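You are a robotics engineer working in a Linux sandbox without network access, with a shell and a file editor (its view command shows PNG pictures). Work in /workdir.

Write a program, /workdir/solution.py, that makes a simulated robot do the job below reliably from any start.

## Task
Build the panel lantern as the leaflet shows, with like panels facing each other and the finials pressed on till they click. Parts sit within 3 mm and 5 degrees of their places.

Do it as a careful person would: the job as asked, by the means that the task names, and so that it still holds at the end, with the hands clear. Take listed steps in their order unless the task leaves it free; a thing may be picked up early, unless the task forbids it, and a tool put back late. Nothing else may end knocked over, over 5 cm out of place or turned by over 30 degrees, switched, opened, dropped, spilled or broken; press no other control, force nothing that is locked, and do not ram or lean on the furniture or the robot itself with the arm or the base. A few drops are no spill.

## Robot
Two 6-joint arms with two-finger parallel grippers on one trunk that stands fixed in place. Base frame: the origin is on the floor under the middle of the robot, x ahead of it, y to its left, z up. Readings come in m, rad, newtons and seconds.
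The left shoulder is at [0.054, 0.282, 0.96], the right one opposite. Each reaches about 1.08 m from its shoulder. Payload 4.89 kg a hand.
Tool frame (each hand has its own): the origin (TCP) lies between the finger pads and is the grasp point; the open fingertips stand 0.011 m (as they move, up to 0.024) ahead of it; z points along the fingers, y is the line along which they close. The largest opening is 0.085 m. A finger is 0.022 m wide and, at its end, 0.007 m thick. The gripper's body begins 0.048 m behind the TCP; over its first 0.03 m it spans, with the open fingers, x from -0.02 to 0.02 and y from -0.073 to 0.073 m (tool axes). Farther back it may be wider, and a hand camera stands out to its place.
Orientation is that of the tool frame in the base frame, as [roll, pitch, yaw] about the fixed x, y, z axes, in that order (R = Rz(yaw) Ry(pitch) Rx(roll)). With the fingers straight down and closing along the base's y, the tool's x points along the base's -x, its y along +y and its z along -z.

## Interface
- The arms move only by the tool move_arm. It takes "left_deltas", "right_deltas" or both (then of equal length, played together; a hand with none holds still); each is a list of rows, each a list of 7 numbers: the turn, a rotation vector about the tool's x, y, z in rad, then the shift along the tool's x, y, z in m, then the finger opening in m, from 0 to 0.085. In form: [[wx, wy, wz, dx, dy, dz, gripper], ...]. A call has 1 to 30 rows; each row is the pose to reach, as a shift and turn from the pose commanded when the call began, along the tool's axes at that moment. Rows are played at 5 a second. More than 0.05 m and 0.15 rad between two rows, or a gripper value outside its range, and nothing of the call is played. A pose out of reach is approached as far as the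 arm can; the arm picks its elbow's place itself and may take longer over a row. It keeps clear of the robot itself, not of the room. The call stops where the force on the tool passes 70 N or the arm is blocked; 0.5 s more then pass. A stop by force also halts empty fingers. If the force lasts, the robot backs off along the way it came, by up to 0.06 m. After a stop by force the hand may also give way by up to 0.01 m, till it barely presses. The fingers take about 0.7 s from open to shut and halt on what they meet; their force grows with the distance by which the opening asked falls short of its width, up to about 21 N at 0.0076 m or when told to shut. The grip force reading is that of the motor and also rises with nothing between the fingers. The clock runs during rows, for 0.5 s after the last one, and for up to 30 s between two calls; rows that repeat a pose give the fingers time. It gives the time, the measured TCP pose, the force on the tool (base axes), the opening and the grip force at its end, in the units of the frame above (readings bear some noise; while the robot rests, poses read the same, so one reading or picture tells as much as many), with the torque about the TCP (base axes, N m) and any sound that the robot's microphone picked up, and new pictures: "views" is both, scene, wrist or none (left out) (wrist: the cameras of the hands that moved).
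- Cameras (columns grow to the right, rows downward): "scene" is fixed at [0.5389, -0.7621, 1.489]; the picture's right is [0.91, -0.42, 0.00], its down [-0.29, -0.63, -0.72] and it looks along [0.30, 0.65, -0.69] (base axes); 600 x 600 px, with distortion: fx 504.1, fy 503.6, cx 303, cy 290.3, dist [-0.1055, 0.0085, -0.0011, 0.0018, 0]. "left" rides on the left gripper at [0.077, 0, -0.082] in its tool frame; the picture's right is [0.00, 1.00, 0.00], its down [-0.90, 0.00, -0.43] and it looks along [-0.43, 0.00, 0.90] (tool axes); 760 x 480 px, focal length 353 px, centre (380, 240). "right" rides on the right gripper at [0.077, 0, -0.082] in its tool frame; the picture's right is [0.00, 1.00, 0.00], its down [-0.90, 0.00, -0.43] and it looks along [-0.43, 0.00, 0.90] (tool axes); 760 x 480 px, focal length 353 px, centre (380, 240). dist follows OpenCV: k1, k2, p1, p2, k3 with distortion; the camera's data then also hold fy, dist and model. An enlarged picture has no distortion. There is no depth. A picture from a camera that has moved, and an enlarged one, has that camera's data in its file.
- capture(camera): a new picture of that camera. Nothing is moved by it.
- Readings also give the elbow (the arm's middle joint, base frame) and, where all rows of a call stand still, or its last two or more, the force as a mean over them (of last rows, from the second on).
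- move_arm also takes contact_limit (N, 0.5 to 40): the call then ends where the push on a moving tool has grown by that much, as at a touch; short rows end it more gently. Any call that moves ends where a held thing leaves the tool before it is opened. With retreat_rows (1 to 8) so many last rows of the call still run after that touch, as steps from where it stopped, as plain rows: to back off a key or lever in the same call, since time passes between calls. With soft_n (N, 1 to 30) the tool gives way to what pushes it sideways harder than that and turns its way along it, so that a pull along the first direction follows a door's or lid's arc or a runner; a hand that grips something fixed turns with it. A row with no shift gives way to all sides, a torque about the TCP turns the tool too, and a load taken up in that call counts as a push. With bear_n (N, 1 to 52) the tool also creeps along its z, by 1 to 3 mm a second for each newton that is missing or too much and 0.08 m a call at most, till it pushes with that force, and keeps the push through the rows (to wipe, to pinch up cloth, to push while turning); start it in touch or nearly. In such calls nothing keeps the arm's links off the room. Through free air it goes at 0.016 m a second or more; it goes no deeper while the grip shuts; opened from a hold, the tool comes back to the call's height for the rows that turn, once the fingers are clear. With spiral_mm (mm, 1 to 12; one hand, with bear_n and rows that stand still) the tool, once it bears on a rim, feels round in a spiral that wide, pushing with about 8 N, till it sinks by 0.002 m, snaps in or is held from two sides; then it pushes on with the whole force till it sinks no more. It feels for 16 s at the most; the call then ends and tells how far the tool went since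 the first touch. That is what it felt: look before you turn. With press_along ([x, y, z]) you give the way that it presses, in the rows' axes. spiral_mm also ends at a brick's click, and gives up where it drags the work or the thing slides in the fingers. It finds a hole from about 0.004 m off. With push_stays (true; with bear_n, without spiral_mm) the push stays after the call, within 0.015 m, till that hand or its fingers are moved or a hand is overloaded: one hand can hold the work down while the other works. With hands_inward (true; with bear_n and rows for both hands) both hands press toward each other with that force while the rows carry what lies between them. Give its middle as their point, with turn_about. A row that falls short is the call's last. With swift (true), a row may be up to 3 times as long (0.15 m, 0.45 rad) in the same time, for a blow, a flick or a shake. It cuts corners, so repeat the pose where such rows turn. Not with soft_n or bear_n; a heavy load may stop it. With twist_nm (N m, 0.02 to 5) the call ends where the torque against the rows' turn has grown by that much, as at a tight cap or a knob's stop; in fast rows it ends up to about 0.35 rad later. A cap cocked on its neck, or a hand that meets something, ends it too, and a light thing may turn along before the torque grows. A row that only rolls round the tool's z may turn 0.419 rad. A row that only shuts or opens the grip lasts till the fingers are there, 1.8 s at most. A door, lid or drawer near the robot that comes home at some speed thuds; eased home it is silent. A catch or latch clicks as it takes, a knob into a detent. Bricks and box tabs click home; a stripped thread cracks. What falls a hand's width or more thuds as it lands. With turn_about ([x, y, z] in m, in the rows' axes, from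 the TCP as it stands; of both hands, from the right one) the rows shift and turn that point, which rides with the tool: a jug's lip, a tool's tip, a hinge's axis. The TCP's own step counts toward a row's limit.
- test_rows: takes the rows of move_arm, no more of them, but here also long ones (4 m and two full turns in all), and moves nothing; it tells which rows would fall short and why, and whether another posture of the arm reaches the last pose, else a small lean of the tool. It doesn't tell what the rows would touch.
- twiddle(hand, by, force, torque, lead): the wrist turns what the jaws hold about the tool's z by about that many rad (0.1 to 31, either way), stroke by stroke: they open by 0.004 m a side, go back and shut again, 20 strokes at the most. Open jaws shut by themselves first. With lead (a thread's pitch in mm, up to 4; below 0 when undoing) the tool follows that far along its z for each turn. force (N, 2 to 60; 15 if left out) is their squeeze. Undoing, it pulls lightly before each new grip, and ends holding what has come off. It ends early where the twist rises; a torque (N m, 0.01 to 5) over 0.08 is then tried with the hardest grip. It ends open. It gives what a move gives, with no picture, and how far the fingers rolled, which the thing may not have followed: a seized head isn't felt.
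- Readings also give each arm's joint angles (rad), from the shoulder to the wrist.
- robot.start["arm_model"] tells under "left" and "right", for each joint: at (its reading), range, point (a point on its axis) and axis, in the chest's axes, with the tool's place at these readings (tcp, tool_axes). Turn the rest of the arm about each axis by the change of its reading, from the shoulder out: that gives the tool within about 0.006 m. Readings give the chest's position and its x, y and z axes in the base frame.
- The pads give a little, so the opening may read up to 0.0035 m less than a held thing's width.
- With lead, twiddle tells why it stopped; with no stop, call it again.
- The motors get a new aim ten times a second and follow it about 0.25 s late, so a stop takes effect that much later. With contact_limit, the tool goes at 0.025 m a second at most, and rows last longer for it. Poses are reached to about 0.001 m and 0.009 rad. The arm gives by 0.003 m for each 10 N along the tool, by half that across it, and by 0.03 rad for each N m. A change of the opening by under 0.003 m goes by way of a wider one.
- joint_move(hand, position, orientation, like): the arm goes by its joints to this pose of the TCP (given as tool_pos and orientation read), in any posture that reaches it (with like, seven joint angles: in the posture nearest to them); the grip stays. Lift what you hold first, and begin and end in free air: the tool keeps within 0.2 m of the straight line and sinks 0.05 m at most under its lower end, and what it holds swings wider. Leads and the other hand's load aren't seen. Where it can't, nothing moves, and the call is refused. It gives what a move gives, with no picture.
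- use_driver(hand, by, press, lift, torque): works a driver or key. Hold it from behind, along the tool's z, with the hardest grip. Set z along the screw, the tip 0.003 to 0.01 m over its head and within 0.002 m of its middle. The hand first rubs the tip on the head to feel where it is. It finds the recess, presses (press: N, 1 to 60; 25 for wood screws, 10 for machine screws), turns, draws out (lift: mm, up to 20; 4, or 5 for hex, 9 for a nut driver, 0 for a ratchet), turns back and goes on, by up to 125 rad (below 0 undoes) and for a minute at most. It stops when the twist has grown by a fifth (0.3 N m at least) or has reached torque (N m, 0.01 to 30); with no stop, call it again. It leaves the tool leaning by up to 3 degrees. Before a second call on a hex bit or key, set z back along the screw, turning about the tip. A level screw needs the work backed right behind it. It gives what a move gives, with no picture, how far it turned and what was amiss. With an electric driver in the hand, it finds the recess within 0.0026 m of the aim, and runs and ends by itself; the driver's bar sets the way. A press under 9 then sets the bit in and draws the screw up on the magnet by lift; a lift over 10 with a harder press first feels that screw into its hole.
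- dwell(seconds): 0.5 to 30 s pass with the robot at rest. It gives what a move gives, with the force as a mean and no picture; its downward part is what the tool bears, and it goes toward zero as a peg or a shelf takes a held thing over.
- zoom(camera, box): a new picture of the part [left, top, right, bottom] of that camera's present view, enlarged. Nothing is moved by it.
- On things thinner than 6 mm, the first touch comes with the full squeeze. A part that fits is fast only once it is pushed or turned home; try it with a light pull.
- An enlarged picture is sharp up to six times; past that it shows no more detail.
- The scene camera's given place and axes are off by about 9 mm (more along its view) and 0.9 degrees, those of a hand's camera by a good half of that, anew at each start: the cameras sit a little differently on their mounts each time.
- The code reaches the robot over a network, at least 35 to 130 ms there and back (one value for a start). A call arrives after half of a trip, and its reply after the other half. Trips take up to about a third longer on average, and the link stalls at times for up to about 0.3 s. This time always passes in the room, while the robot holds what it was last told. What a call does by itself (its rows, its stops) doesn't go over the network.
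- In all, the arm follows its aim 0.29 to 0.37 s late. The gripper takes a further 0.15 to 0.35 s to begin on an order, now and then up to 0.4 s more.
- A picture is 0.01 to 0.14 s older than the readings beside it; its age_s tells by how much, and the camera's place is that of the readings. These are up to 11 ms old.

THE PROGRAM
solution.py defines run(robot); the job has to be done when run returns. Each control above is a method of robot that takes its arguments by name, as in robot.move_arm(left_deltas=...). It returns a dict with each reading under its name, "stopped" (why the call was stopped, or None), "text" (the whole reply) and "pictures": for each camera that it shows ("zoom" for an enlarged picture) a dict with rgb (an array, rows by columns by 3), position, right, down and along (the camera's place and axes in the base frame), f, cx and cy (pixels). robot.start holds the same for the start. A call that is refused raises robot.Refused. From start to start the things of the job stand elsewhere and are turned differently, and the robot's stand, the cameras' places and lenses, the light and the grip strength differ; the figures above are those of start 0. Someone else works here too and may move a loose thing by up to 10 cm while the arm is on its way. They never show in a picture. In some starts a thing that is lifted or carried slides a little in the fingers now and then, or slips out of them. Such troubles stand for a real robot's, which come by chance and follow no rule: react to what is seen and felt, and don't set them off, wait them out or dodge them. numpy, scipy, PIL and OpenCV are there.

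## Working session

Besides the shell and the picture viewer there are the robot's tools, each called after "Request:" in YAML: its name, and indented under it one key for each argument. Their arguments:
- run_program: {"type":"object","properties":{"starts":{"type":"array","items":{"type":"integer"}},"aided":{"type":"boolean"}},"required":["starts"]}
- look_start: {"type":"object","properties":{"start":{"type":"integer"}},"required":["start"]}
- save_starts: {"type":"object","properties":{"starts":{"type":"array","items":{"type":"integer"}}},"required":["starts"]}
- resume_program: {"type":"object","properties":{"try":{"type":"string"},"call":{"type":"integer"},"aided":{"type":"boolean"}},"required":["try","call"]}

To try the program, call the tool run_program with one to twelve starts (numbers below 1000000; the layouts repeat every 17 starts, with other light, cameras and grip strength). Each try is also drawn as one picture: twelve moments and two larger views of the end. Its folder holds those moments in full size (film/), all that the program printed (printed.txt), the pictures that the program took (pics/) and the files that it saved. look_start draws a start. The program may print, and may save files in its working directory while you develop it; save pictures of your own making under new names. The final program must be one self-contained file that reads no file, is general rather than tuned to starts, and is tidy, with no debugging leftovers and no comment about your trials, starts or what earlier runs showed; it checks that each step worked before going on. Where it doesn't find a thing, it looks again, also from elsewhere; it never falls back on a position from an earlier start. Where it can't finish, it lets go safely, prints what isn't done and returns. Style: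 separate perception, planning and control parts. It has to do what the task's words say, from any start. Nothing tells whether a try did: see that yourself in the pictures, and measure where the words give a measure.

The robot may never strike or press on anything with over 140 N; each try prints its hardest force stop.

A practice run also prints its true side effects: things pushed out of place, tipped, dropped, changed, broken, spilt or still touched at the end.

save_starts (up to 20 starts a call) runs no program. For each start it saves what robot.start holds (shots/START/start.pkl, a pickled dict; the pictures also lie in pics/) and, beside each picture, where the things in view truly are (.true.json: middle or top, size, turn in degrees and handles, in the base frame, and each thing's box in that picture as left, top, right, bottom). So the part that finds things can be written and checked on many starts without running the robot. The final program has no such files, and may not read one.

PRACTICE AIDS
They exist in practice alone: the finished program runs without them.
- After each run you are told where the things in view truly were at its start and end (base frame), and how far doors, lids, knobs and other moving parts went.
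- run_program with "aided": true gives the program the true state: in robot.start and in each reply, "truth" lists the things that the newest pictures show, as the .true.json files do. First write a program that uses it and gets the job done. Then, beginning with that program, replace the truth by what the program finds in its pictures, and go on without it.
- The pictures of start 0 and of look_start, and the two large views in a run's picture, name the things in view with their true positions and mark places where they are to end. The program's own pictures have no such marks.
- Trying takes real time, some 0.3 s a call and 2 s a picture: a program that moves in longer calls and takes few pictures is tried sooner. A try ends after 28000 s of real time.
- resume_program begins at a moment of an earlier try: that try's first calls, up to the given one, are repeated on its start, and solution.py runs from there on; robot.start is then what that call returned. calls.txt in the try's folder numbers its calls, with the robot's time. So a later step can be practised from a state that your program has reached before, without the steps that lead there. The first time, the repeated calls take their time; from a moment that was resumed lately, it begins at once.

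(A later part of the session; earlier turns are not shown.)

```bash
cd /workdir/work/src; cat a_geometry.py b_parts.py c_robot.py
```

```text
"""Builds the panel lantern: candle, chimney, posts, panels, crown, diffuser and finials.

The hand cameras are calibrated on the lantern's base and all parts are found by fitting their
edges to pictures. Each part is fetched with a planned grasp, measured in the hand just above its
place, felt into it with a light force and checked after the hand has let go.

Lengths are in metres, angles in degrees unless named otherwise, poses are 4 x 4 matrices.
"""
import itertools
from dataclasses import dataclass, field

import cv2
import numpy as np
from scipy import ndimage
from scipy.optimize import least_squares
from scipy.spatial.transform import Rotation

# ======================================================================================
# Geometry: poses and oriented boxes
# ======================================================================================

EX, EY, UP = np.eye(3)


def unit(v):
    return v / np.maximum(np.linalg.norm(v, axis=-1, keepdims=True), 1e-12)


def frame(origin=(0, 0, 0), axes=np.eye(3)):
    pose = np.eye(4)
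    pose[:3, :3], pose[:3, 3] = axes, origin
    return pose


def shift(x=0.0, y=0.0, z=0.0):
    return frame((x, y, z))


def turn(axis, degrees):
    return frame(axes=Rotation.from_rotvec(np.radians(degrees) * axis).as_matrix())


def apply(pose, points):
    return np.asarray(points) @ pose[:3, :3].T + pose[:3, 3]


def moved(poses, by):
    """The poses displaced by vectors given in the robot's base frame."""
    poses = np.array(poses)
    poses[..., :3, 3] += by
    return poses


def displacement(step):
    """The pose for a 6-vector of shift and rotation vector (rad)."""
    return frame(step[:3], Rotation.from_rotvec(step[3:]).as_matrix())


def difference(a, b):
    """The 6-vector that leads from pose a to pose b, in a's axes."""
    step = np.linalg.solve(a, b)
    return np.r_[step[:3, 3], Rotation.from_matrix(step[:3, :3]).as_rotvec()]


def angle_between(a, b):
    return np.degrees(np.arccos(np.clip(np.sum(unit(a) * unit(b), axis=-1), -1, 1)))


def ramp(value, low, high):
    return np.clip((value - low) / (high - low), 0, 1)


def box(centre, size, axes=np.eye(3)):
    """A set of one box. A box is five rows: its three axes, its centre and its half sizes."""
    return np.vstack([axes.T, centre, np.multiply(size, 0.5)])[None]


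def block(xs, ys, zs):
    spans = np.array([xs, ys, zs], float)
    return box(spans.mean(1), np.ptp(spans, axis=1))


def drum(radius, low, high):
    """An octagonal prism about the z axis, as four boxes."""
    size = (2 * radius * np.cos(np.pi / 8), 2 * radius * np.sin(np.pi / 8), high - low)
    return join(*(box((0, 0, (low + high) / 2), size, turn(UP, 45 * k)[:3, :3]) for k in range(4)))


def beams(start, end, side, width, depth):
    """Boxes between pairs of points; `side` is the direction in which they are `width` wide."""
    along = unit(end - start)
    half = np.stack(np.broadcast_arrays(np.linalg.norm(end - start, axis=-1), width, depth), -1) / 2
    return np.stack(np.broadcast_arrays(along, side, np.cross(along, side), (start + end) / 2, half), -2)


def join(*sets):
    return np.concatenate([np.zeros((0, 5, 3)), *sets])


def carried(boxes, poses):
    """The boxes as seen from outside the frames (one pose or a stack of them) that hold them."""
    out = np.broadcast_to(boxes, poses.shape[:-2] + boxes.shape).copy()
    out[..., :4, :] = boxes[:, :4] @ poses[..., None, :3, :3].swapaxes(-1, -2)
    out[..., 3, :] += poses[..., None, :3, 3]
    return out


def corners(boxes):
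    signs = np.array(list(itertools.product((-1, 1), repeat=3)))
    return (boxes[:, None, 3] + (signs * boxes[:, None, 4]) @ boxes[:, :3]).reshape(-1, 3)


def clearance(moving, fixed, cap=0.03):
    """For each of a stack of box sets, a lower bound (up to cap) of its distance from the fixed boxes."""
    flat = moving.reshape(-1, 5, 3)
    span, fixed_span = (np.einsum('ni,nij->nj', b[:, 4], abs(b[:, :3])) for b in (flat, fixed))
    near = np.ones((len(flat), len(fixed)), bool)
    for k in range(3):
        near &= abs(flat[:, None, 3, k] - fixed[:, 3, k]) < span[:, None, k] + fixed_span[:, k] + cap
    first, second = np.nonzero(near)
    result = np.full(len(moving), cap)
    for at in range(0, len(first), 20000):
        a, b = flat[first[at:at + 20000]], fixed[second[at:at + 20000]]
        crossed = unit(np.cross(a[:, :3, None], b[:, None, :3]).reshape(-1, 9, 3) + 1e-7 * UP)
        axes = np.concatenate([a[:, :3], b[:, :3], crossed], 1)
        gap = abs(axes @ (a[:, 3] - b[:, 3])[..., None])
        for c in (a, b):
            gap -= abs(axes @ c[:, :3].swapaxes(1, 2)) @ c[:, 4, :, None]
        np.minimum.at(result, first[at:at + 20000] // moving.shape[1], gap.max(axis=(1, 2)))
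    return result


def hidden(eye, points, boxes, short=0.0015):
    """Whether a box lies on the way from the eye to each point, which is left `short` out."""
    rays = points - eye
    length = np.linalg.norm(rays, axis=1)
    origin = np.einsum('nij,nj->ni', boxes[:, :3], eye - boxes[:, 3])[..., None]
    speed = boxes[:, :3] @ (rays / length[:, None]).T
    speed[abs(speed) < 1e-9] = 1e-9
    middle, half = -origin / speed, boxes[:, 4, :, None] / abs(speed)
    enter, leave = (middle - half).max(1), (middle + half).min(1)
    return ((enter > 0) & (enter + 0.0005 < leave) & (enter < length - short)).any(0)


# ======================================================================================
# The kit: shapes of the parts and the plan of the board
# ======================================================================================

WOOD, WHITE, GOLD, BLUE, RED = range(5)


class Shape:
    """A part's solid (boxes) and its edges. Its frame is in the middle of its underside, z up."""

    def __init__(self, name, symmetry, spacing=0.003):
        self.name, self.spacing = name, spacing
        self.turns = np.array([turn(UP, 360 * k / symmetry) for k in range(symmetry)])
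        self.boxes = join()
        self.creases = np.zeros((0, 14))  # point, tangent, two face normals, sharp, hue
        self.flanks = np.zeros((0, 5))  # radius, height, radial and axial normal, hue

    def solid(self, *boxes):
        self.boxes = join(self.boxes, *boxes)
        return self

    def edge(self, points, tangents, normals_a, normals_b, hue, sharp=True):
        columns = np.broadcast_arrays(points, tangents, normals_a, normals_b)
        self.creases = np.vstack([self.creases, np.hstack([*columns, np.tile([sharp, hue], (len(points), 1))])])
        return self

    def line(self, a, b, normal_a, normal_b, hue=WOOD, spacing=None):
        a, b = np.array(a), np.array(b)
        count = max(2, round(np.linalg.norm(b - a) / (spacing or self.spacing)))
        return self.edge(a + np.outer((np.arange(count) + 0.75) / (count + 0.5), b - a), unit(b - a),
                         normal_a, normal_b, hue)

    def rim(self, half, height, facing, hue=WOOD, centre=(0, 0), hole=False, spacing=None):
        """The four edges of a level rectangle whose face looks up (facing 1) or down (-1)."""
        middle, half = np.array([*centre, height]), np.r_[half * np.ones(2), 0]
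        for out, along in ((EX, EY), (-EX, EY), (EY, EX), (-EY, EX)):
            self.line(middle + (out - along) * half, middle + (out + along) * half, facing * UP,
                      -out if hole else out, hue, spacing)
        return self

    def slab(self, half, low, high, hue=WOOD, underside=True):
        hx, hy = half * np.ones(2)
        self.solid(block((-hx, hx), (-hy, hy), (low, high))).rim(half, high, 1, hue)
        if underside:
            self.rim(half, low, -1, hue)
        for sx, sy in itertools.product((-1, 1), repeat=2):
            if high - low > 0.008:
                self.line((sx * hx, sy * hy, low), (sx * hx, sy * hy, high), sx * EX, sy * EY, hue)
        return self

    def circle(self, radius, height, below, above, hue, sharp=True, centre=(0, 0)):
        """A round edge between two faces, whose normals are given as (radial, axial)."""
        angles = np.linspace(0, 2 * np.pi, max(12, round(2 * np.pi * radius / min(self.spacing, 0.004))), False)
        out = np.c_[np.cos(angles), np.sin(angles), 0 * angles]
        return self.edge(radius * out + [*centre, height], np.cross(UP, out), below[0] * out + below[1] * UP,
                         above[0] * out + above[1] * UP, hue, sharp)

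    def lathe(self, profile, hue):
        """A turned surface from (radius, height) points that run upward."""
        profile = np.array(profile)
        steps = np.diff(profile, axis=0)
        normals = unit(steps[:, ::-1] * [1, -1])
        for start, step, normal in zip(profile, steps, normals):
            count = max(1, round(np.linalg.norm(step) / self.spacing))
            if abs(normal[0]) > 0.2:
                points = start + np.outer((np.arange(count) + 0.5) / count, step)
                self.flanks = np.vstack([self.flanks, np.c_[points, np.tile([*normal, hue], (count, 1))]])
        for (radius, height), below, above in zip(profile[1:], normals, normals[1:]):
            self.circle(radius, height, below, above, hue, sharp=below @ above < 0.5)
        return self

    def outline(self, eye):
        """The edge points that face the eye, each with the normal of its plane of sight (outward at
        the silhouette), its hue and whether it is on the silhouette."""
        points, tangents, a, b = (self.creases[:, k:k + 3] for k in (0, 3, 6, 9))
        sight = unit(eye - points)
        shows_a, shows_b = np.sum(a * sight, 1) > 0, np.sum(b * sight, 1) > 0
        outer = shows_a != shows_b
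        normals = np.cross(tangents, sight)
        keep = (outer | (shows_a & (self.creases[:, 12] > 0))) & (np.linalg.norm(normals, axis=1) > 0.2)
        normals = unit(normals) * np.sign(np.sum(normals * (a + b), 1) + 1e-12)[:, None]
        found = [np.c_[points, normals, self.creases[:, 13], outer][keep]]
        radius, height, radial, axial, hue = self.flanks.T
        cosine = (radial * radius - axial * (eye[2] - height)) / (radial * np.hypot(*eye[:2]) + 1e-9)
        for side in (-1, 1):
            angle = np.arctan2(eye[1], eye[0]) + side * np.arccos(np.clip(cosine, -1, 1))
            c, s = np.cos(angle), np.sin(angle)
            found.append(np.c_[radius * c, radius * s, height, radial * c, radial * s, axial, hue,
                               np.ones_like(c)][abs(cosine) < 0.9])
        found = np.vstack(found)
        return found[:, :3], found[:, 3:6], found[:, 6].astype(int), found[:, 7] > 0


PITCH = 0.058  # from the lantern's axis to the posts, in x and in y
QUADRANTS = ((1, -1), (1, 1), (-1, -1), (-1, 1))
TENON, SHOULDER, POST_HEIGHT = 0.020, 0.140, 0.162  # heights on a post
PANEL_WIDTH, PANEL_HEIGHT, PANEL_THICKNESS = 0.105, 0.119, 0.0024
RING_HEIGHT, CROWN_HEIGHT, PLUG_HEIGHT = 0.008, 0.010, 0.006


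def base_shape():
    """The base has its frame on its top face."""
    shape = Shape('base', 4, 0.006).rim(0.075, 0, 1)
    shape.solid(block((-0.075, 0.075), (-0.075, 0.075), (-0.026, 0)), drum(0.0225, 0, RING_HEIGHT))
    for quadrant in QUADRANTS:
        shape.rim(0.0066, 0, 1, centre=np.multiply(quadrant, PITCH), hole=True, spacing=0.003)
    return shape


def crown_shape():
    shape = Shape('crown', 4, 0.006).rim(0.075, CROWN_HEIGHT, 1).rim(0.075, 0, -1)
    shape.rim(0.042, CROWN_HEIGHT, 1, hole=True)
    for quarter, quadrant in zip(shape.turns, QUADRANTS):
        shape.solid(carried(block((-0.075, 0.075), (0.042, 0.075), (0, CROWN_HEIGHT)), quarter))
        shape.circle(0.005, CROWN_HEIGHT, (-1, 0), (0, 1), WOOD, centre=np.multiply(quadrant, PITCH))
    return shape


def post_shape():
    shape = Shape('post', 4, 0.005).slab(0.006, 0, TENON).slab(0.009, TENON, SHOULDER)
    for quarter, side in itertools.product(shape.turns, (-1, 1)):
        ends = apply(quarter, [(0.009, side * 0.0018, TENON), (0.009, side * 0.0018, SHOULDER)])
        shape.line(*ends, quarter[:3, 0], quarter[:3, 0], spacing=0.008)
    shape.spacing = 0.002
    shape.lathe([(0.004, SHOULDER), (0.004, 0.158), (0.00275, POST_HEIGHT), (0, POST_HEIGHT)], WOOD)
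    return shape.solid(drum(0.004, SHOULDER, POST_HEIGHT))


def panel_shape(name, hue):
    return Shape(name, 2, 0.005).slab(np.array([PANEL_WIDTH, PANEL_THICKNESS]) / 2, 0, PANEL_HEIGHT, hue)


def candle_shape():
    shape = Shape('candle', 24).lathe([(0, 0), (0.019, 0), (0.019, 0.025), (0, 0.025)], WHITE)
    shape.lathe([(0.003, 0.028), (0.004, 0.032), (0.003, 0.037), (0.0005, 0.043)], GOLD)
    return shape.solid(drum(0.019, 0, 0.025), box((0, 0, 0.034), (0.006, 0.006, 0.018)))


def chimney_shape():
    shape = Shape('chimney', 24, 0.004).lathe([(0, 0), (0.025, 0), (0.025, 0.075), (0, 0.075)], WHITE)
    return shape.solid(drum(0.025, 0, 0.075))


def diffuser_shape():
    shape = Shape('diffuser', 4, 0.004).slab(0.046, PLUG_HEIGHT, 0.009, WHITE)
    shape.spacing = 0.0025
    shape.lathe([(0.009, 0.016), (0.009, 0.027), (0, 0.027)], GOLD)
    return shape.solid(block((-0.041, 0.041), (-0.041, 0.041), (0, PLUG_HEIGHT)), drum(0.009, 0.009, 0.027))


def finial_shape():
    dome = [(0.01 * np.cos(a), 0.015 + 0.01 * np.sin(a)) for a in np.linspace(0, np.pi / 2, 7)]
    shape = Shape('finial', 24, 0.002).lathe([(0, 0), (0.01, 0), *dome], GOLD)
    return shape.solid(drum(0.01, 0, 0.02), box((0, 0, 0.022), (0.008, 0.008, 0.005)))


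def leaflet_shape():
    """The leaflet leans back from its lower edge, whose middle is its origin."""
    slope = turn(EY, 36)
    shape = Shape('leaflet', 1, 0.008)
    face, top = -slope[:3, 0], 0.3 * slope[:3, 2]
    shape.line(-0.21 * EY, 0.21 * EY, face, -unit(face + slope[:3, 2]), WHITE)
    for side in (-EY, EY):
        shape.line(0.21 * side, 0.21 * side + top, face, unit(0.1 * side - face), WHITE)
    return shape.solid(carried(block((0, 0.004), (-0.21, 0.21), (0, 0.33)), slope),
                       block((0.06, 0.2), (-0.21, 0.21), (0, 0.08)))


BASE, CROWN, POST, LEAFLET = base_shape(), crown_shape(), post_shape(), leaflet_shape()
CANDLE, CHIMNEY, DIFFUSER, FINIAL = candle_shape(), chimney_shape(), diffuser_shape(), finial_shape()
BLUE_PANEL, RED_PANEL = panel_shape('blue panel', BLUE), panel_shape('red panel', RED)

# The board, in a frame on the middle of the base's top face.
TABLE_LEVEL, BOARD_LEVEL = -0.038, -0.026
BOARD_X, BOARD_Y = (-0.195, 0.095), (-0.41, 0.41)
RACK_X = [-0.1495 + 0.065 * k for k in range(4)]
CROWN_REST = shift(-0.005, -0.2, -0.014)
POST_RESTS = [shift(x, 0.3, -0.024) for x in RACK_X]
PANEL_RESTS = [shift(x, 0.19, BOARD_LEVEL) @ turn(UP, 90) for x in RACK_X]
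GROUND = join(block((-1, 1), (-1.5, 1.5), (-0.2, TABLE_LEVEL)), block(BOARD_X, BOARD_Y, (TABLE_LEVEL, BOARD_LEVEL)))
HOLDERS = join(
    block((-0.085, 0.085), (-0.02, 0.02), (BOARD_LEVEL, -0.016)),
    block((-0.02, 0.02), (-0.085, 0.085), (BOARD_LEVEL, -0.016)),
    block((-0.17, 0.066), (0.284, 0.316), (BOARD_LEVEL, -0.004)),
    *(block((x - 0.008, x + 0.008), (0.145, 0.235), (BOARD_LEVEL, -0.01)) for x in RACK_X),
    *(block((-0.085, 0.075), (y - 0.005, y + 0.005), (BOARD_LEVEL, -0.014)) for y in (-0.236, -0.164)),
    *(box((-0.16, y, -0.022), (0.007, 0.007, 0.008)) for y in (-0.29, -0.23, -0.17, -0.11)))


# ======================================================================================
# The robot's build: kinematics and bulk of an arm (the right one mirrors the left one)
# ======================================================================================

SIDES = {'left': 1, 'right': -1}
SHOULDER_POINT = np.array([0.06, 0.42, 0.96])
UPPER_ARM, FOREARM, WRIST_OFFSET, WRIST_LINK, HAND_LENGTH = 0.425, 0.392, 0.134, 0.1, 0.242
JOINT_LOW = np.array([-2.9, -1.6, -0.1, -1.08, 0.2, -2.9])
JOINT_HIGH = np.array([2.9, 1.9, 2.6, 4.7, 2.9, 2.9])
WIDE_OPEN = 0.085
FINGERS_DOWN = frame(axes=np.diag([-1.0, 1.0, -1.0]))
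CAMERA_MOUNT = frame((0.077, 0, -0.082), np.array([[0, 1, 0], [-0.9025, 0, -0.4307], [-0.4307, 0, 0.9025]]).T)


def arm_plane(heading):
    out = np.stack([np.cos(heading), np.sin(heading), 0 * heading], -1)
    return out, np.cross(UP, out)


def joints_for(side, poses):
    """Joint angles (rad) for tool poses, and the length of reach left over (below 0: out of reach)."""
    mirror = np.array([1, SIDES[side], 1])
    x, z, tcp = (poses[..., :3, k] * mirror for k in (0, 2, 3))
    wrist = tcp - HAND_LENGTH * z - SHOULDER_POINT
    distance = np.maximum(np.hypot(wrist[..., 0], wrist[..., 1]), WRIST_OFFSET)
    heading = np.arctan2(wrist[..., 1], wrist[..., 0]) + np.arcsin(WRIST_OFFSET / distance)
    out, across = arm_plane(heading)
    link = unit(np.cross(z, across))
    joint = wrist - WRIST_LINK * link
    ahead, height = np.sum(joint * out, -1), joint[..., 2]
    stretch = np.hypot(ahead, height)
    elbow = np.arccos(np.clip((stretch ** 2 - UPPER_ARM ** 2 - FOREARM ** 2) / (2 * UPPER_ARM * FOREARM), -1, 1))
    lift = np.arctan2(ahead, height) - np.arctan2(FOREARM * np.sin(elbow), UPPER_ARM + FOREARM * np.cos(elbow))
    joints = np.stack([-heading, lift, elbow, lift + elbow - np.arctan2(-link[..., 2], np.sum(link * out, -1)),
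                       np.arccos(np.clip(-np.sum(z * across, -1), -1, 1)),
                       np.arctan2(np.sum(np.cross(link, x) * z, -1), -np.sum(link * x, -1))], -1)
    within = np.minimum(joints - JOINT_LOW, JOINT_HIGH - joints).min(-1)
    return joints, np.minimum(UPPER_ARM + FOREARM - stretch, 0.3 * within)


def posture(side, joints):
    """The tool poses for a stack of joint angles, and boxes round the forearm and the wrist."""
    q = joints.T[..., None]
    mirror = np.array([1, SIDES[side], 1])
    out, across = arm_plane(-joints[:, 0])
    elbow = SHOULDER_POINT + UPPER_ARM * (np.sin(q[1]) * out + np.cos(q[1]) * UP)
    joint = elbow + FOREARM * (np.sin(q[1] + q[2]) * out + np.cos(q[1] + q[2]) * UP)
    link = np.cos(q[1] + q[2] - q[3]) * out - np.sin(q[1] + q[2] - q[3]) * UP
    bend = joint - WRIST_OFFSET * across
    wrist = bend + WRIST_LINK * link
    z = -across * np.cos(q[4]) - np.cross(link, across) * np.sin(q[4])
    x = np.cross(z, link) * np.sin(q[5]) - link * np.cos(q[5])
    poses = np.tile(np.eye(4), (len(joints), 1, 1))
    poses[:, :3] = np.stack([x * mirror, np.cross(z * mirror, x * mirror), z * mirror,
                             (wrist + HAND_LENGTH * z) * mirror], -1)
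    links = np.stack([beams(elbow, joint, across, 0.1, 0.1),
                      beams(joint + 0.06 * across, bend, link, 0.085, 0.085),
                      beams(bend - 0.06 * link, wrist, across, 0.08, 0.08),
                      beams(wrist - 0.06 * z, wrist + 0.07 * z, link, 0.08, 0.08)], 1)
    links[:, :, :4] *= mirror
    return poses, links


def fingertips(opening):
    """How far the fingertips stand ahead of the tool's origin."""
    return 0.024 - 0.013 * (opening / WIDE_OPEN) ** 2


def hand_boxes(opening, fingers=True):
    """The gripper and its camera in the tool's frame."""
    tip, face = fingertips(opening), opening / 2
    boxes = [drum(0.039, -0.18, -0.085), block((-0.02, 0.02), (-0.04, 0.04), (-0.09, -0.051)),
             block((0.068, 0.102), (-0.02, 0.02), (-0.112, -0.078)),
             block((0.03, 0.08), (-0.01, 0.01), (-0.118, -0.094)),
             block((-0.058, -0.03), (-0.02, 0.02), (-0.118, -0.08))]
    for s in (-1, 1):
        root, knuckle = np.array([0, s * (face + 0.012), tip - 0.042]), np.array([0, s * (0.056 + 0.2 * face), -0.068])
        boxes += [beams(root, knuckle, EX, 0.028, 0.02)[None],
                  beams(root, np.array([0, s * 0.014, -0.07]), EX, 0.038, 0.012)[None],
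                  block((-0.014, 0.014), (s * 0.03, knuckle[1] + s * 0.008), (-0.09, -0.06))]
        if fingers:
            boxes += [block((-0.011, 0.011), (s * face, s * (face + 0.007)), (tip - 0.037, tip)),
                      block((-0.011, 0.011), (s * face, s * (face + 0.013)), (tip - 0.045, tip - 0.007))]
    return join(*boxes)


def arm_boxes(side, poses, rigid):
    """The arm's bulk at a stack of tool poses; `rigid` are the boxes that ride with the tool."""
    return np.concatenate([posture(side, joints_for(side, poses)[0])[1], carried(rigid, poses)], 1)
```

```bash
cd /workdir/work/src; cat d1_views.py d2_survey.py; cd ..; cat viz.py t_cal.py data.py layouts.py mont.py
```

```text
# ======================================================================================
# Perception: pictures, and fitting a shape's edges to them
# ======================================================================================

TABLE_COLOUR = np.array([165.0, 103.0, 88.0])


class Camera:
    """What is learnt about a hand's camera: its colour balance and the error of its mount."""

    def __init__(self):
        self.gain, self.error = np.ones(3), np.eye(4)

    def balance(self, rgb):
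        """Scales the colours so that the red table top, which fills much of the picture, looks as it is."""
        pixels = rgb.reshape(-1, 3).astype(float)
        reddish = pixels[(pixels[:, 0] > 1.25 * pixels[:, 1:].max(1)) & (pixels[:, 0] > 0.4 * np.median(pixels))]
        if len(reddish) > 2000:
            self.gain = TABLE_COLOUR / np.median(reddish, axis=0)


class View:
    """A picture, with the boxes of the robot that may have been in front of things."""

    def __init__(self, picture, camera, robot_boxes):
        self.rgb, self.camera, self.robot_boxes = np.asarray(picture['rgb']), camera, robot_boxes
        axes = np.column_stack([picture[name] for name in ('right', 'down', 'along')])
        self.given_pose = frame(picture['position'], Rotation.from_matrix(axes).as_matrix())
        self.focal, self.centre = picture['f'], np.array([picture['cx'], picture['cy']]) - 0.5

    @property
    def pose(self):
        return self.given_pose @ self.camera.error

    @property
    def eye(self):
        return self.pose[:3, 3]

    def project(self, points, border=2):
        """Pixels, depths and whether the points are in the picture."""
        local = apply(np.linalg.inv(self.pose), points)
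        pixels = self.centre + self.focal * local[..., :2] / np.maximum(local[..., 2:], 1e-3)
        inside = ((pixels > border) & (pixels < np.array(self.rgb.shape[1::-1]) - 1 - border)).all(-1)
        return pixels, local[..., 2], inside & (local[..., 2] > 0.02)

    def colours(self, pixels):
        """Balanced colours at a 2-d array of pixels."""
        found = cv2.remap(self.rgb.astype(np.float32), pixels.astype(np.float32), None, cv2.INTER_LINEAR,
                          borderMode=cv2.BORDER_REPLICATE)
        return found * self.camera.gain.astype(np.float32)


def tints(colours):
    """Log ratios of green to red and of blue to green, and the brightness."""
    red, green, blue = np.moveaxis(colours + 4, -1, 0)
    return np.log(green / red), np.log(blue / green), colours.max(-1)


def likeness(colours, hue):
    """How well colours match the material, from 0 to 1."""
    greener, bluer, bright = tints(colours)
    if hue == WHITE:
        return ramp(bluer, -0.2, -0.12) * ramp(greener, -0.3, -0.2) * ramp(greener, 0.1, 0.04) * ramp(bright, 50, 90)
    if hue == GOLD:
        return ramp(bluer, -0.5, -0.8) * ramp(greener, -0.55, -0.4)
    if hue == BLUE:
        return ramp(greener, 0.2, 0.5)
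    if hue == RED:
        return ramp(greener, -0.7, -1.0)
    return ramp(greener, -0.25, -0.18) * ramp(greener, 0.02, -0.03) * ramp(bluer, -0.14, -0.2) * ramp(bluer, -0.6, -0.45)


@dataclass
class Trace:
    """Edge points of a shape in pictures, each with the picture's edges across it."""
    slopes: np.ndarray  # pixels across the edge for each unit of the six pose parameters
    offsets: np.ndarray  # where the picture's edges lie, in pixels
    strengths: np.ndarray  # how well each of them suits, from 0 to 1
    blur: np.ndarray  # pixels within which a well fitted edge lies
    outer: np.ndarray

    def support(self, steps, widths):
        """The support of each edge point by each of its picture edges, after steps of the pose."""
        miss = (steps @ self.slopes.T)[..., None] - self.offsets
        return self.strengths * np.exp(-0.5 * (miss / widths[:, None]) ** 2)


def trace(shape, pose, view, obstacles, pivot, sigma, share, peaks=6):
    """Looks across the shape's visible edges, as far as this share of the pose's uncertainty asks for."""
    points, normals, hues, outer = shape.outline(apply(np.linalg.inv(pose), view.eye))
    points, normals = apply(pose, points), normals @ pose[:3, :3].T
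    pixels, depths, inside = view.project(points, 4)
    blockers = join(obstacles, view.robot_boxes, carried(shape.boxes, pose))
    seen = np.flatnonzero(inside)
    seen = seen[~hidden(view.eye, points[seen], blockers)]
    if len(seen) < 5:
        return None
    points, normals, hues, outer, pixels, depths = (a[seen] for a in (points, normals, hues, outer, pixels, depths))
    flat = normals @ view.pose[:3, :2]
    across, scale = unit(flat), view.focal / depths
    rate = normals * (scale / np.linalg.norm(flat, axis=1))[:, None]
    slopes = np.c_[rate @ pivot[:3, :3], np.cross(points - pivot[:3, 3], rate) @ pivot[:3, :3]] * sigma

    reach = 3 * share * np.linalg.norm(slopes, axis=1) + 3
    half = int(min(reach.max(), 90)) + 4
    scan = np.arange(-half, half + 1)
    line = pixels[:, None] + scan[:, None] * across[:, None]
    along = (across[:, ::-1] * [1, -1] * np.clip(0.0004 * scale, 0.5, 1.5)[:, None])[:, None]
    colours = view.colours(np.vstack([line + k * along for k in range(-2, 3)])).reshape(5, *line.shape[:2], 3).mean(0)
    gradient = ndimage.gaussian_filter1d(colours, 0.9, axis=1, order=1)
    contrast = np.linalg.norm(gradient, axis=2) / (colours.mean(2) + 40)
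    before, here, after = contrast[:, 3:-5], contrast[:, 4:-4], contrast[:, 5:-3]
    offsets = scan[4:-4] + 0.5 * (after - before) / np.maximum(2 * here - before - after, 1e-9)
    strengths = ramp(here, 0.008, 0.03) * (0.3 + 0.7 * here / (here + 0.05))
    strengths *= (here > before) & (here >= after) & (abs(scan[4:-4]) < reach[:, None])
    for hue in set(hues) - {WOOD}:
        match = likeness(colours, hue)
        inner, beyond = np.maximum(match[:, :-8], match[:, 2:-6]), np.minimum(match[:, 8:], match[:, 6:-2])
        suits = np.where(outer[:, None], (0.2 + 0.8 * inner) * (1 - 0.6 * beyond), 0.15 + 0.35 * inner)
        strengths *= np.where(hues[:, None] == hue, suits, 1)
    best = np.argsort(-strengths, axis=1)[:, :peaks]
    return Trace(slopes, np.clip(np.take_along_axis(offsets, best, 1), -half, half),
                 np.take_along_axis(strengths, best, 1), np.hypot(0.6, 0.0002 * scale), outer)


def align(edges, so_far, share, rng):
    """The step of the pose, in units of its uncertainty, that lays the edges best on the pictures."""
    spread = share * np.linalg.norm(edges.slopes, axis=1)
    steps = np.zeros((1, 6))
    if np.median(spread / edges.blur) > 1:
        trials = np.vstack([steps, share * rng.normal(size=(2500, 6)) * rng.uniform(0.5, 1.5, (2500, 1))])
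        some = rng.permutation(len(spread))[:250]
        grid = np.linspace(-4, 4, 81) * spread[some, None]
        miss = (grid[..., None] - edges.offsets[some, None]) / np.hypot(0.3 * spread, edges.blur)[some, None, None]
        table = (edges.strengths[some, None] * np.exp(-0.5 * miss ** 2)).max(2)
        cells = np.clip(np.rint(trials @ edges.slopes[some].T * (10 / (spread[some] + 1e-9)) + 40), 0, 80)
        votes = table[np.arange(len(some)), cells.astype(int)].mean(1) - 0.004 * np.sum((trials + so_far) ** 2, 1)
        steps = np.vstack([steps, trials[np.argsort(-votes)[:15]]])
    for narrowing in (0.3, 0.3, 0.22, 0.16, 0.11, 0.08, 0.05, 0.03, 0, 0):
        widths = np.hypot(narrowing * spread, edges.blur)
        weights = edges.support(steps, widths)
        weights = weights / (weights.sum(2, keepdims=True) + 0.2) / (4 * widths[:, None] ** 2)
        information = (edges.slopes.T * weights.sum(2)[:, None]) @ edges.slopes
        pull = (weights * edges.offsets).sum(2) @ edges.slopes - so_far
        steps = np.linalg.solve(information + np.eye(6), pull[..., None])[..., 0]
    votes = edges.support(steps, 1.3 * edges.blur).max(2).mean(1) - 0.004 * np.sum((steps + so_far) ** 2, 1)
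    return steps[np.argmax(votes)], information[np.argmax(votes)]


@dataclass
class Fit:
    pose: np.ndarray
    score: float = 0.0  # share of the silhouette that the pictures bear out
    count: int = 0  # edge points in view
    information: np.ndarray = field(default_factory=lambda: np.zeros((6, 6)))  # in the pivot's axes


def fit(shape, guess, views, obstacles, metres, degrees, pivot=None):
    """Fits a shape to the views. The guess is uncertain by so many metres along, and degrees about,
    the axes of the pivot (the guess itself unless given)."""
    pivot = guess if pivot is None else pivot
    sigma = np.r_[np.multiply(metres, np.ones(3)), np.radians(degrees) * np.ones(3)]
    rng = np.random.default_rng(0)
    pose, so_far = guess, np.zeros(6)
    for share in (1, 0.3, 0.05):
        traces = [vars(t).values() for view in views if (t := trace(shape, pose, view, obstacles, pivot, sigma, share))]
        if not traces:
            return Fit(guess)
        edges = Trace(*map(np.concatenate, zip(*traces)))
        step, information = align(edges, so_far, share, rng)
        pose = pivot @ displacement(step * sigma) @ np.linalg.solve(pivot, pose)
        pivot, so_far = moved(pivot, pivot[:3, :3] @ (step * sigma)[:3]), so_far + step
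    support = edges.support(step, 1.6 * edges.blur).max(1)
    score = np.average(support, weights=np.where(edges.outer, 1, 0.2))
    return Fit(pose, score, len(support), information / np.outer(sigma, sigma))


# ======================================================================================
# Perception: finding the board, calibrating the cameras, finding loose parts
# ======================================================================================

def find_board(views, level=0.76, cell=0.004):
    """The board's rough frame, from matching its plan to a map of light wood; None if it isn't seen."""
    xs, ys = np.arange(0.3, 1.4, cell), np.arange(-0.9, 0.9, cell)
    points = np.stack([*np.meshgrid(xs, ys, indexing='ij'), np.full((len(xs), len(ys)), level)], -1)
    wood = np.zeros(points.shape[:2], np.float32)
    for view in views:
        pixels, _, inside = view.project(points)
        colours = view.colours(pixels)
        wood += (inside & (colours.max(-1) > 60)) * (2 * likeness(colours, WOOD) - 1)
    grid = np.stack(np.meshgrid(*(cell * np.arange(-n, n + 1) for n in (75, 125)), 0, indexing='ij'), -1)[:, :, 0]
    best, site = 0.35, None
    for heading in range(-30, 31, 2):
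        x, y, _ = np.moveaxis(apply(turn(UP, -heading), grid), -1, 0)
        beyond = np.maximum(abs(x - np.mean(BOARD_X)) - np.ptp(BOARD_X) / 2, abs(y) - BOARD_Y[1])
        crown = np.maximum(abs(x - CROWN_REST[0, 3]), abs(y - CROWN_REST[1, 3]))
        plan = (beyond < 0) * 2.0 - (beyond < 0.04)
        plan[(np.maximum(abs(x), abs(y)) < 0.075) | ((crown < 0.075) & (crown > 0.042))] = -2
        plan[(y > 0.12) & (y < 0.35) & (beyond < 0)] = 0
        match = cv2.matchTemplate(np.clip(wood, -1, 1), plan.astype(np.float32), cv2.TM_CCORR) / abs(plan).sum()
        i, j = np.unravel_index(match.argmax(), match.shape)
        if match[i, j] > best:
            best, site = match[i, j], shift(xs[i + 75], ys[j + 125], level + 0.018) @ turn(UP, heading)
    return site


def calibrate(views, site, obstacles):
    """Corrects the cameras' mounts so that all views agree on the base and the crown.
    Returns the poses of these two, or None if too few views bear them out."""
    cameras = list({view.camera: None for view in views})
    sigma = np.r_[0.02, 0.02, 0.01, 0.05, 0.003, 0.003, 0.0003, 0.03, np.tile([0.006] * 3 + [0.012] * 3, len(cameras))]

    def unpack(scaled):
        v = scaled * sigma
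        base = site @ shift(*v[:3]) @ turn(UP, np.degrees(v[3]))
        crown = base @ CROWN_REST @ shift(*v[4:7]) @ turn(UP, np.degrees(v[7]))
        errors = {camera: displacement(step) for camera, step in zip(cameras, v[8:].reshape(-1, 6))}
        return {BASE: base, CROWN: crown}, errors

    def misfits(scaled):
        poses, errors = unpack(scaled)
        return np.concatenate([scaled] + [
            root @ difference(view.given_pose @ errors[view.camera] @ seen, poses[shape])
            for view, shape, seen, root in sightings])

    state = np.zeros(len(sigma))
    for metres, degrees in ((0.007, 1.0), (0.002, 0.5), (0.0007, 0.2)):
        sightings, poses = [], unpack(state)[0]
        for view, shape in itertools.product(views, (BASE, CROWN)):
            found = fit(shape, poses[shape], [view], carried(obstacles, poses[BASE]), metres, degrees)
            if found.score > 0.45 and found.count > 60:
                root = np.linalg.cholesky(found.information + 1e-3 * np.eye(6)).T
                sightings.append((view, shape, np.linalg.solve(view.pose, found.pose), 0.5 * root))
        state = least_squares(misfits, state, loss='soft_l1', max_nfev=40).x
        for camera, error in unpack(state)[1].items():
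            camera.error = error
    if min(len({view for view, *_ in sightings if view.camera is camera}) for camera in cameras) < 3:
        return None
    return unpack(state)[0]


import sys; sys.path.insert(0,'/workdir/work')
import numpy as np,cv2
import sol as S
from mont import mont
def image(view,k=1):
    im=np.clip(view.rgb*view.camera.gain,0,255).astype(np.uint8)[:,:,::-1].copy()
    return cv2.resize(im,None,fx=k,fy=k,interpolation=cv2.INTER_CUBIC) if k!=1 else im
def draw(im,view,shape,pose,obst=None,k=1,col=(0,255,0)):
    P,N,h,o=shape.outline(S.apply(np.linalg.inv(pose),view.eye)); P=S.apply(pose,P)
    uv,_,ins=view.project(P); ok=ins&~S.hidden(view.eye,P,S.join(S.join() if obst is None else obst,view.robot_boxes,S.carried(shape.boxes,pose)))
    for p,oo in zip(uv[ok],o[ok]): cv2.circle(im,tuple(np.round(((p+.5)*k-.5)*16).astype(int)),16,col if oo else (255,0,255),-1,cv2.LINE_AA,4)
def drawboxes(im,view,boxes,k=1,col=(255,255,0)):
    C=S.corners(boxes).reshape(-1,8,3)
    for c in C:
        uv,z,_=view.project(c)
        for i in range(8):
            for b in (1,2,4):
                if not i&b and min(z[i],z[i|b])>0.015 and abs(uv[[i,i|b]]).max()<5000: cv2.line(im,tuple(np.round((uv[i]+.5)*k-.5).astype(int)),tuple(np.round((uv[i|b]+.5)*k-.5).astype(int)),col,1)
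def crop(im,view,pts,k=1,m=20):
    uv=view.project(pts)[0]*k; a=np.maximum(uv.min(0)-m,0).astype(int); b=(uv.max(0)+m).astype(int); return im[a[1]:b[1],a[0]:b[0]]
from viz import *
from data import load,STARTS
from layouts import layout
import time,pickle
np.set_printoptions(suppress=True,precision=2,linewidth=200)
def views_of(s):
    log=load(s); cams={h:S.Camera() for h in S.SIDES}
    for l in log[:2]: cams[l[1]].balance(l[2]['rgb'])
    V=[]
    for l in log:
        v=S.View(l[2],cams[l[1]],S.arm_boxes(l[1],S.frame(l[3],l[4])[None],S.hand_boxes(0.085))[0]); v.tag=l[0]; v.truth=l[5]; v.side=l[1]; V.append(v)
    return V,cams
RACK=S.join(*(S.carried(S.POST.boxes,X) for X in S.POST_RESTS),*(S.carried(S.RED_PANEL.boxes,X) for X in S.PANEL_RESTS))
def calibrated(s):
    V,cams=views_of(s); c=pickle.load(open('/workdir/work/cal.pkl','rb'))[s]
    for h in cams: cams[h].error=c[h]
    return V,c['base'],c['crown']
if __name__=='__main__':
    out={}
    for s in STARTS:
        V,cams=views_of(s); B,_=layout(s); t=time.time()
        site=S.find_board(V[:2]); t1=time.time()
        P=S.calibrate([v for v in V if v.tag in('over','cal')],site,RACK)
        f=lambda X:np.r_[(X[:3,3]-B)*1000,np.degrees(np.arctan2(X[1,0],X[0,0]))]
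        print(s,f(site),f(P[S.BASE]),f(P[S.CROWN]),*[S.difference(np.eye(4),c.error)*([1000]*3+[57.3]*3) for c in cams.values()],'%.1f %.1f'%(t1-t,time.time()-t1))
        out[s]={'base':P[S.BASE],'crown':P[S.CROWN],**{h:c.error for h,c in cams.items()}}
    pickle.dump(out,open('/workdir/work/cal.pkl','wb'))
import pickle,glob,numpy as np,cv2,sys
sys.path.insert(0,'/workdir/work')
from mont import mont
STARTS=[102,103,104,106,108,109,110,111,112,114,117,118]
def load(s): return pickle.load(open(f'/workdir/runs/013_start{s}/log.pkl','rb'))
import json,glob,numpy as np
def layout(s):
    th={}
    for f in glob.glob(f'/workdir/shots/{s%17}/**/*.true.json',recursive=True):
        for t in json.load(open(f))['things']: th[(t['name'],tuple(t['centre']))]=t
    c=[t for t in th.values() if 'crown' in t['name']][0]['centre']
    return np.array([c[0]+0.005,c[1]+0.2,0.778]),[t for t in th.values() if t['name'].split()[-1] in('candle','chimney','diffuser','finial')]
if __name__=='__main__':
  for s in range(17):
    B,th=layout(s)
    print(s,'B',np.round(B[:2],3),' '.join('%s(%d,%d,%d%s)'%(t['name'].split()[-1][:3],*np.round((np.array(t['centre'][:2])-B[:2])*1000),round(t['centre'][2]*1000-740),',t%d'%t['tilt'] if t['tilt'] else '') for t in sorted(th,key=lambda t:t['name'])))
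import sys,pickle,cv2,numpy as np
def mont(ims,out,cols=2,scale=1):
    H=max(i.shape[0] for i in ims); W=max(i.shape[1] for i in ims)
    ims=[cv2.copyMakeBorder(i,0,H-i.shape[0],0,W-i.shape[1],0) for i in ims]
    while len(ims)%cols: ims.append(np.zeros_like(ims[0]))
    m=np.vstack([np.hstack(ims[i:i+cols]) for i in range(0,len(ims),cols)])
    if scale!=1: m=cv2.resize(m,None,fx=scale,fy=scale,interpolation=cv2.INTER_AREA)
    cv2.imwrite(out,m)
if __name__=='__main__':
    log=pickle.load(open(sys.argv[1]+'/log.pkl','rb'))
    if len(sys.argv)==2:
        for i,l in enumerate(log): print(i,l[0],end='; ')
    else:
        ims=[]
        for i in map(int,sys.argv[2:]):
            im=log[i][2]['rgb'][:,:,::-1].copy(); cv2.putText(im,f'{i} {log[i][0]}',(5,20),0,0.6,(0,0,255),2); ims.append(im)
        mont(ims,'work/m.png')
```

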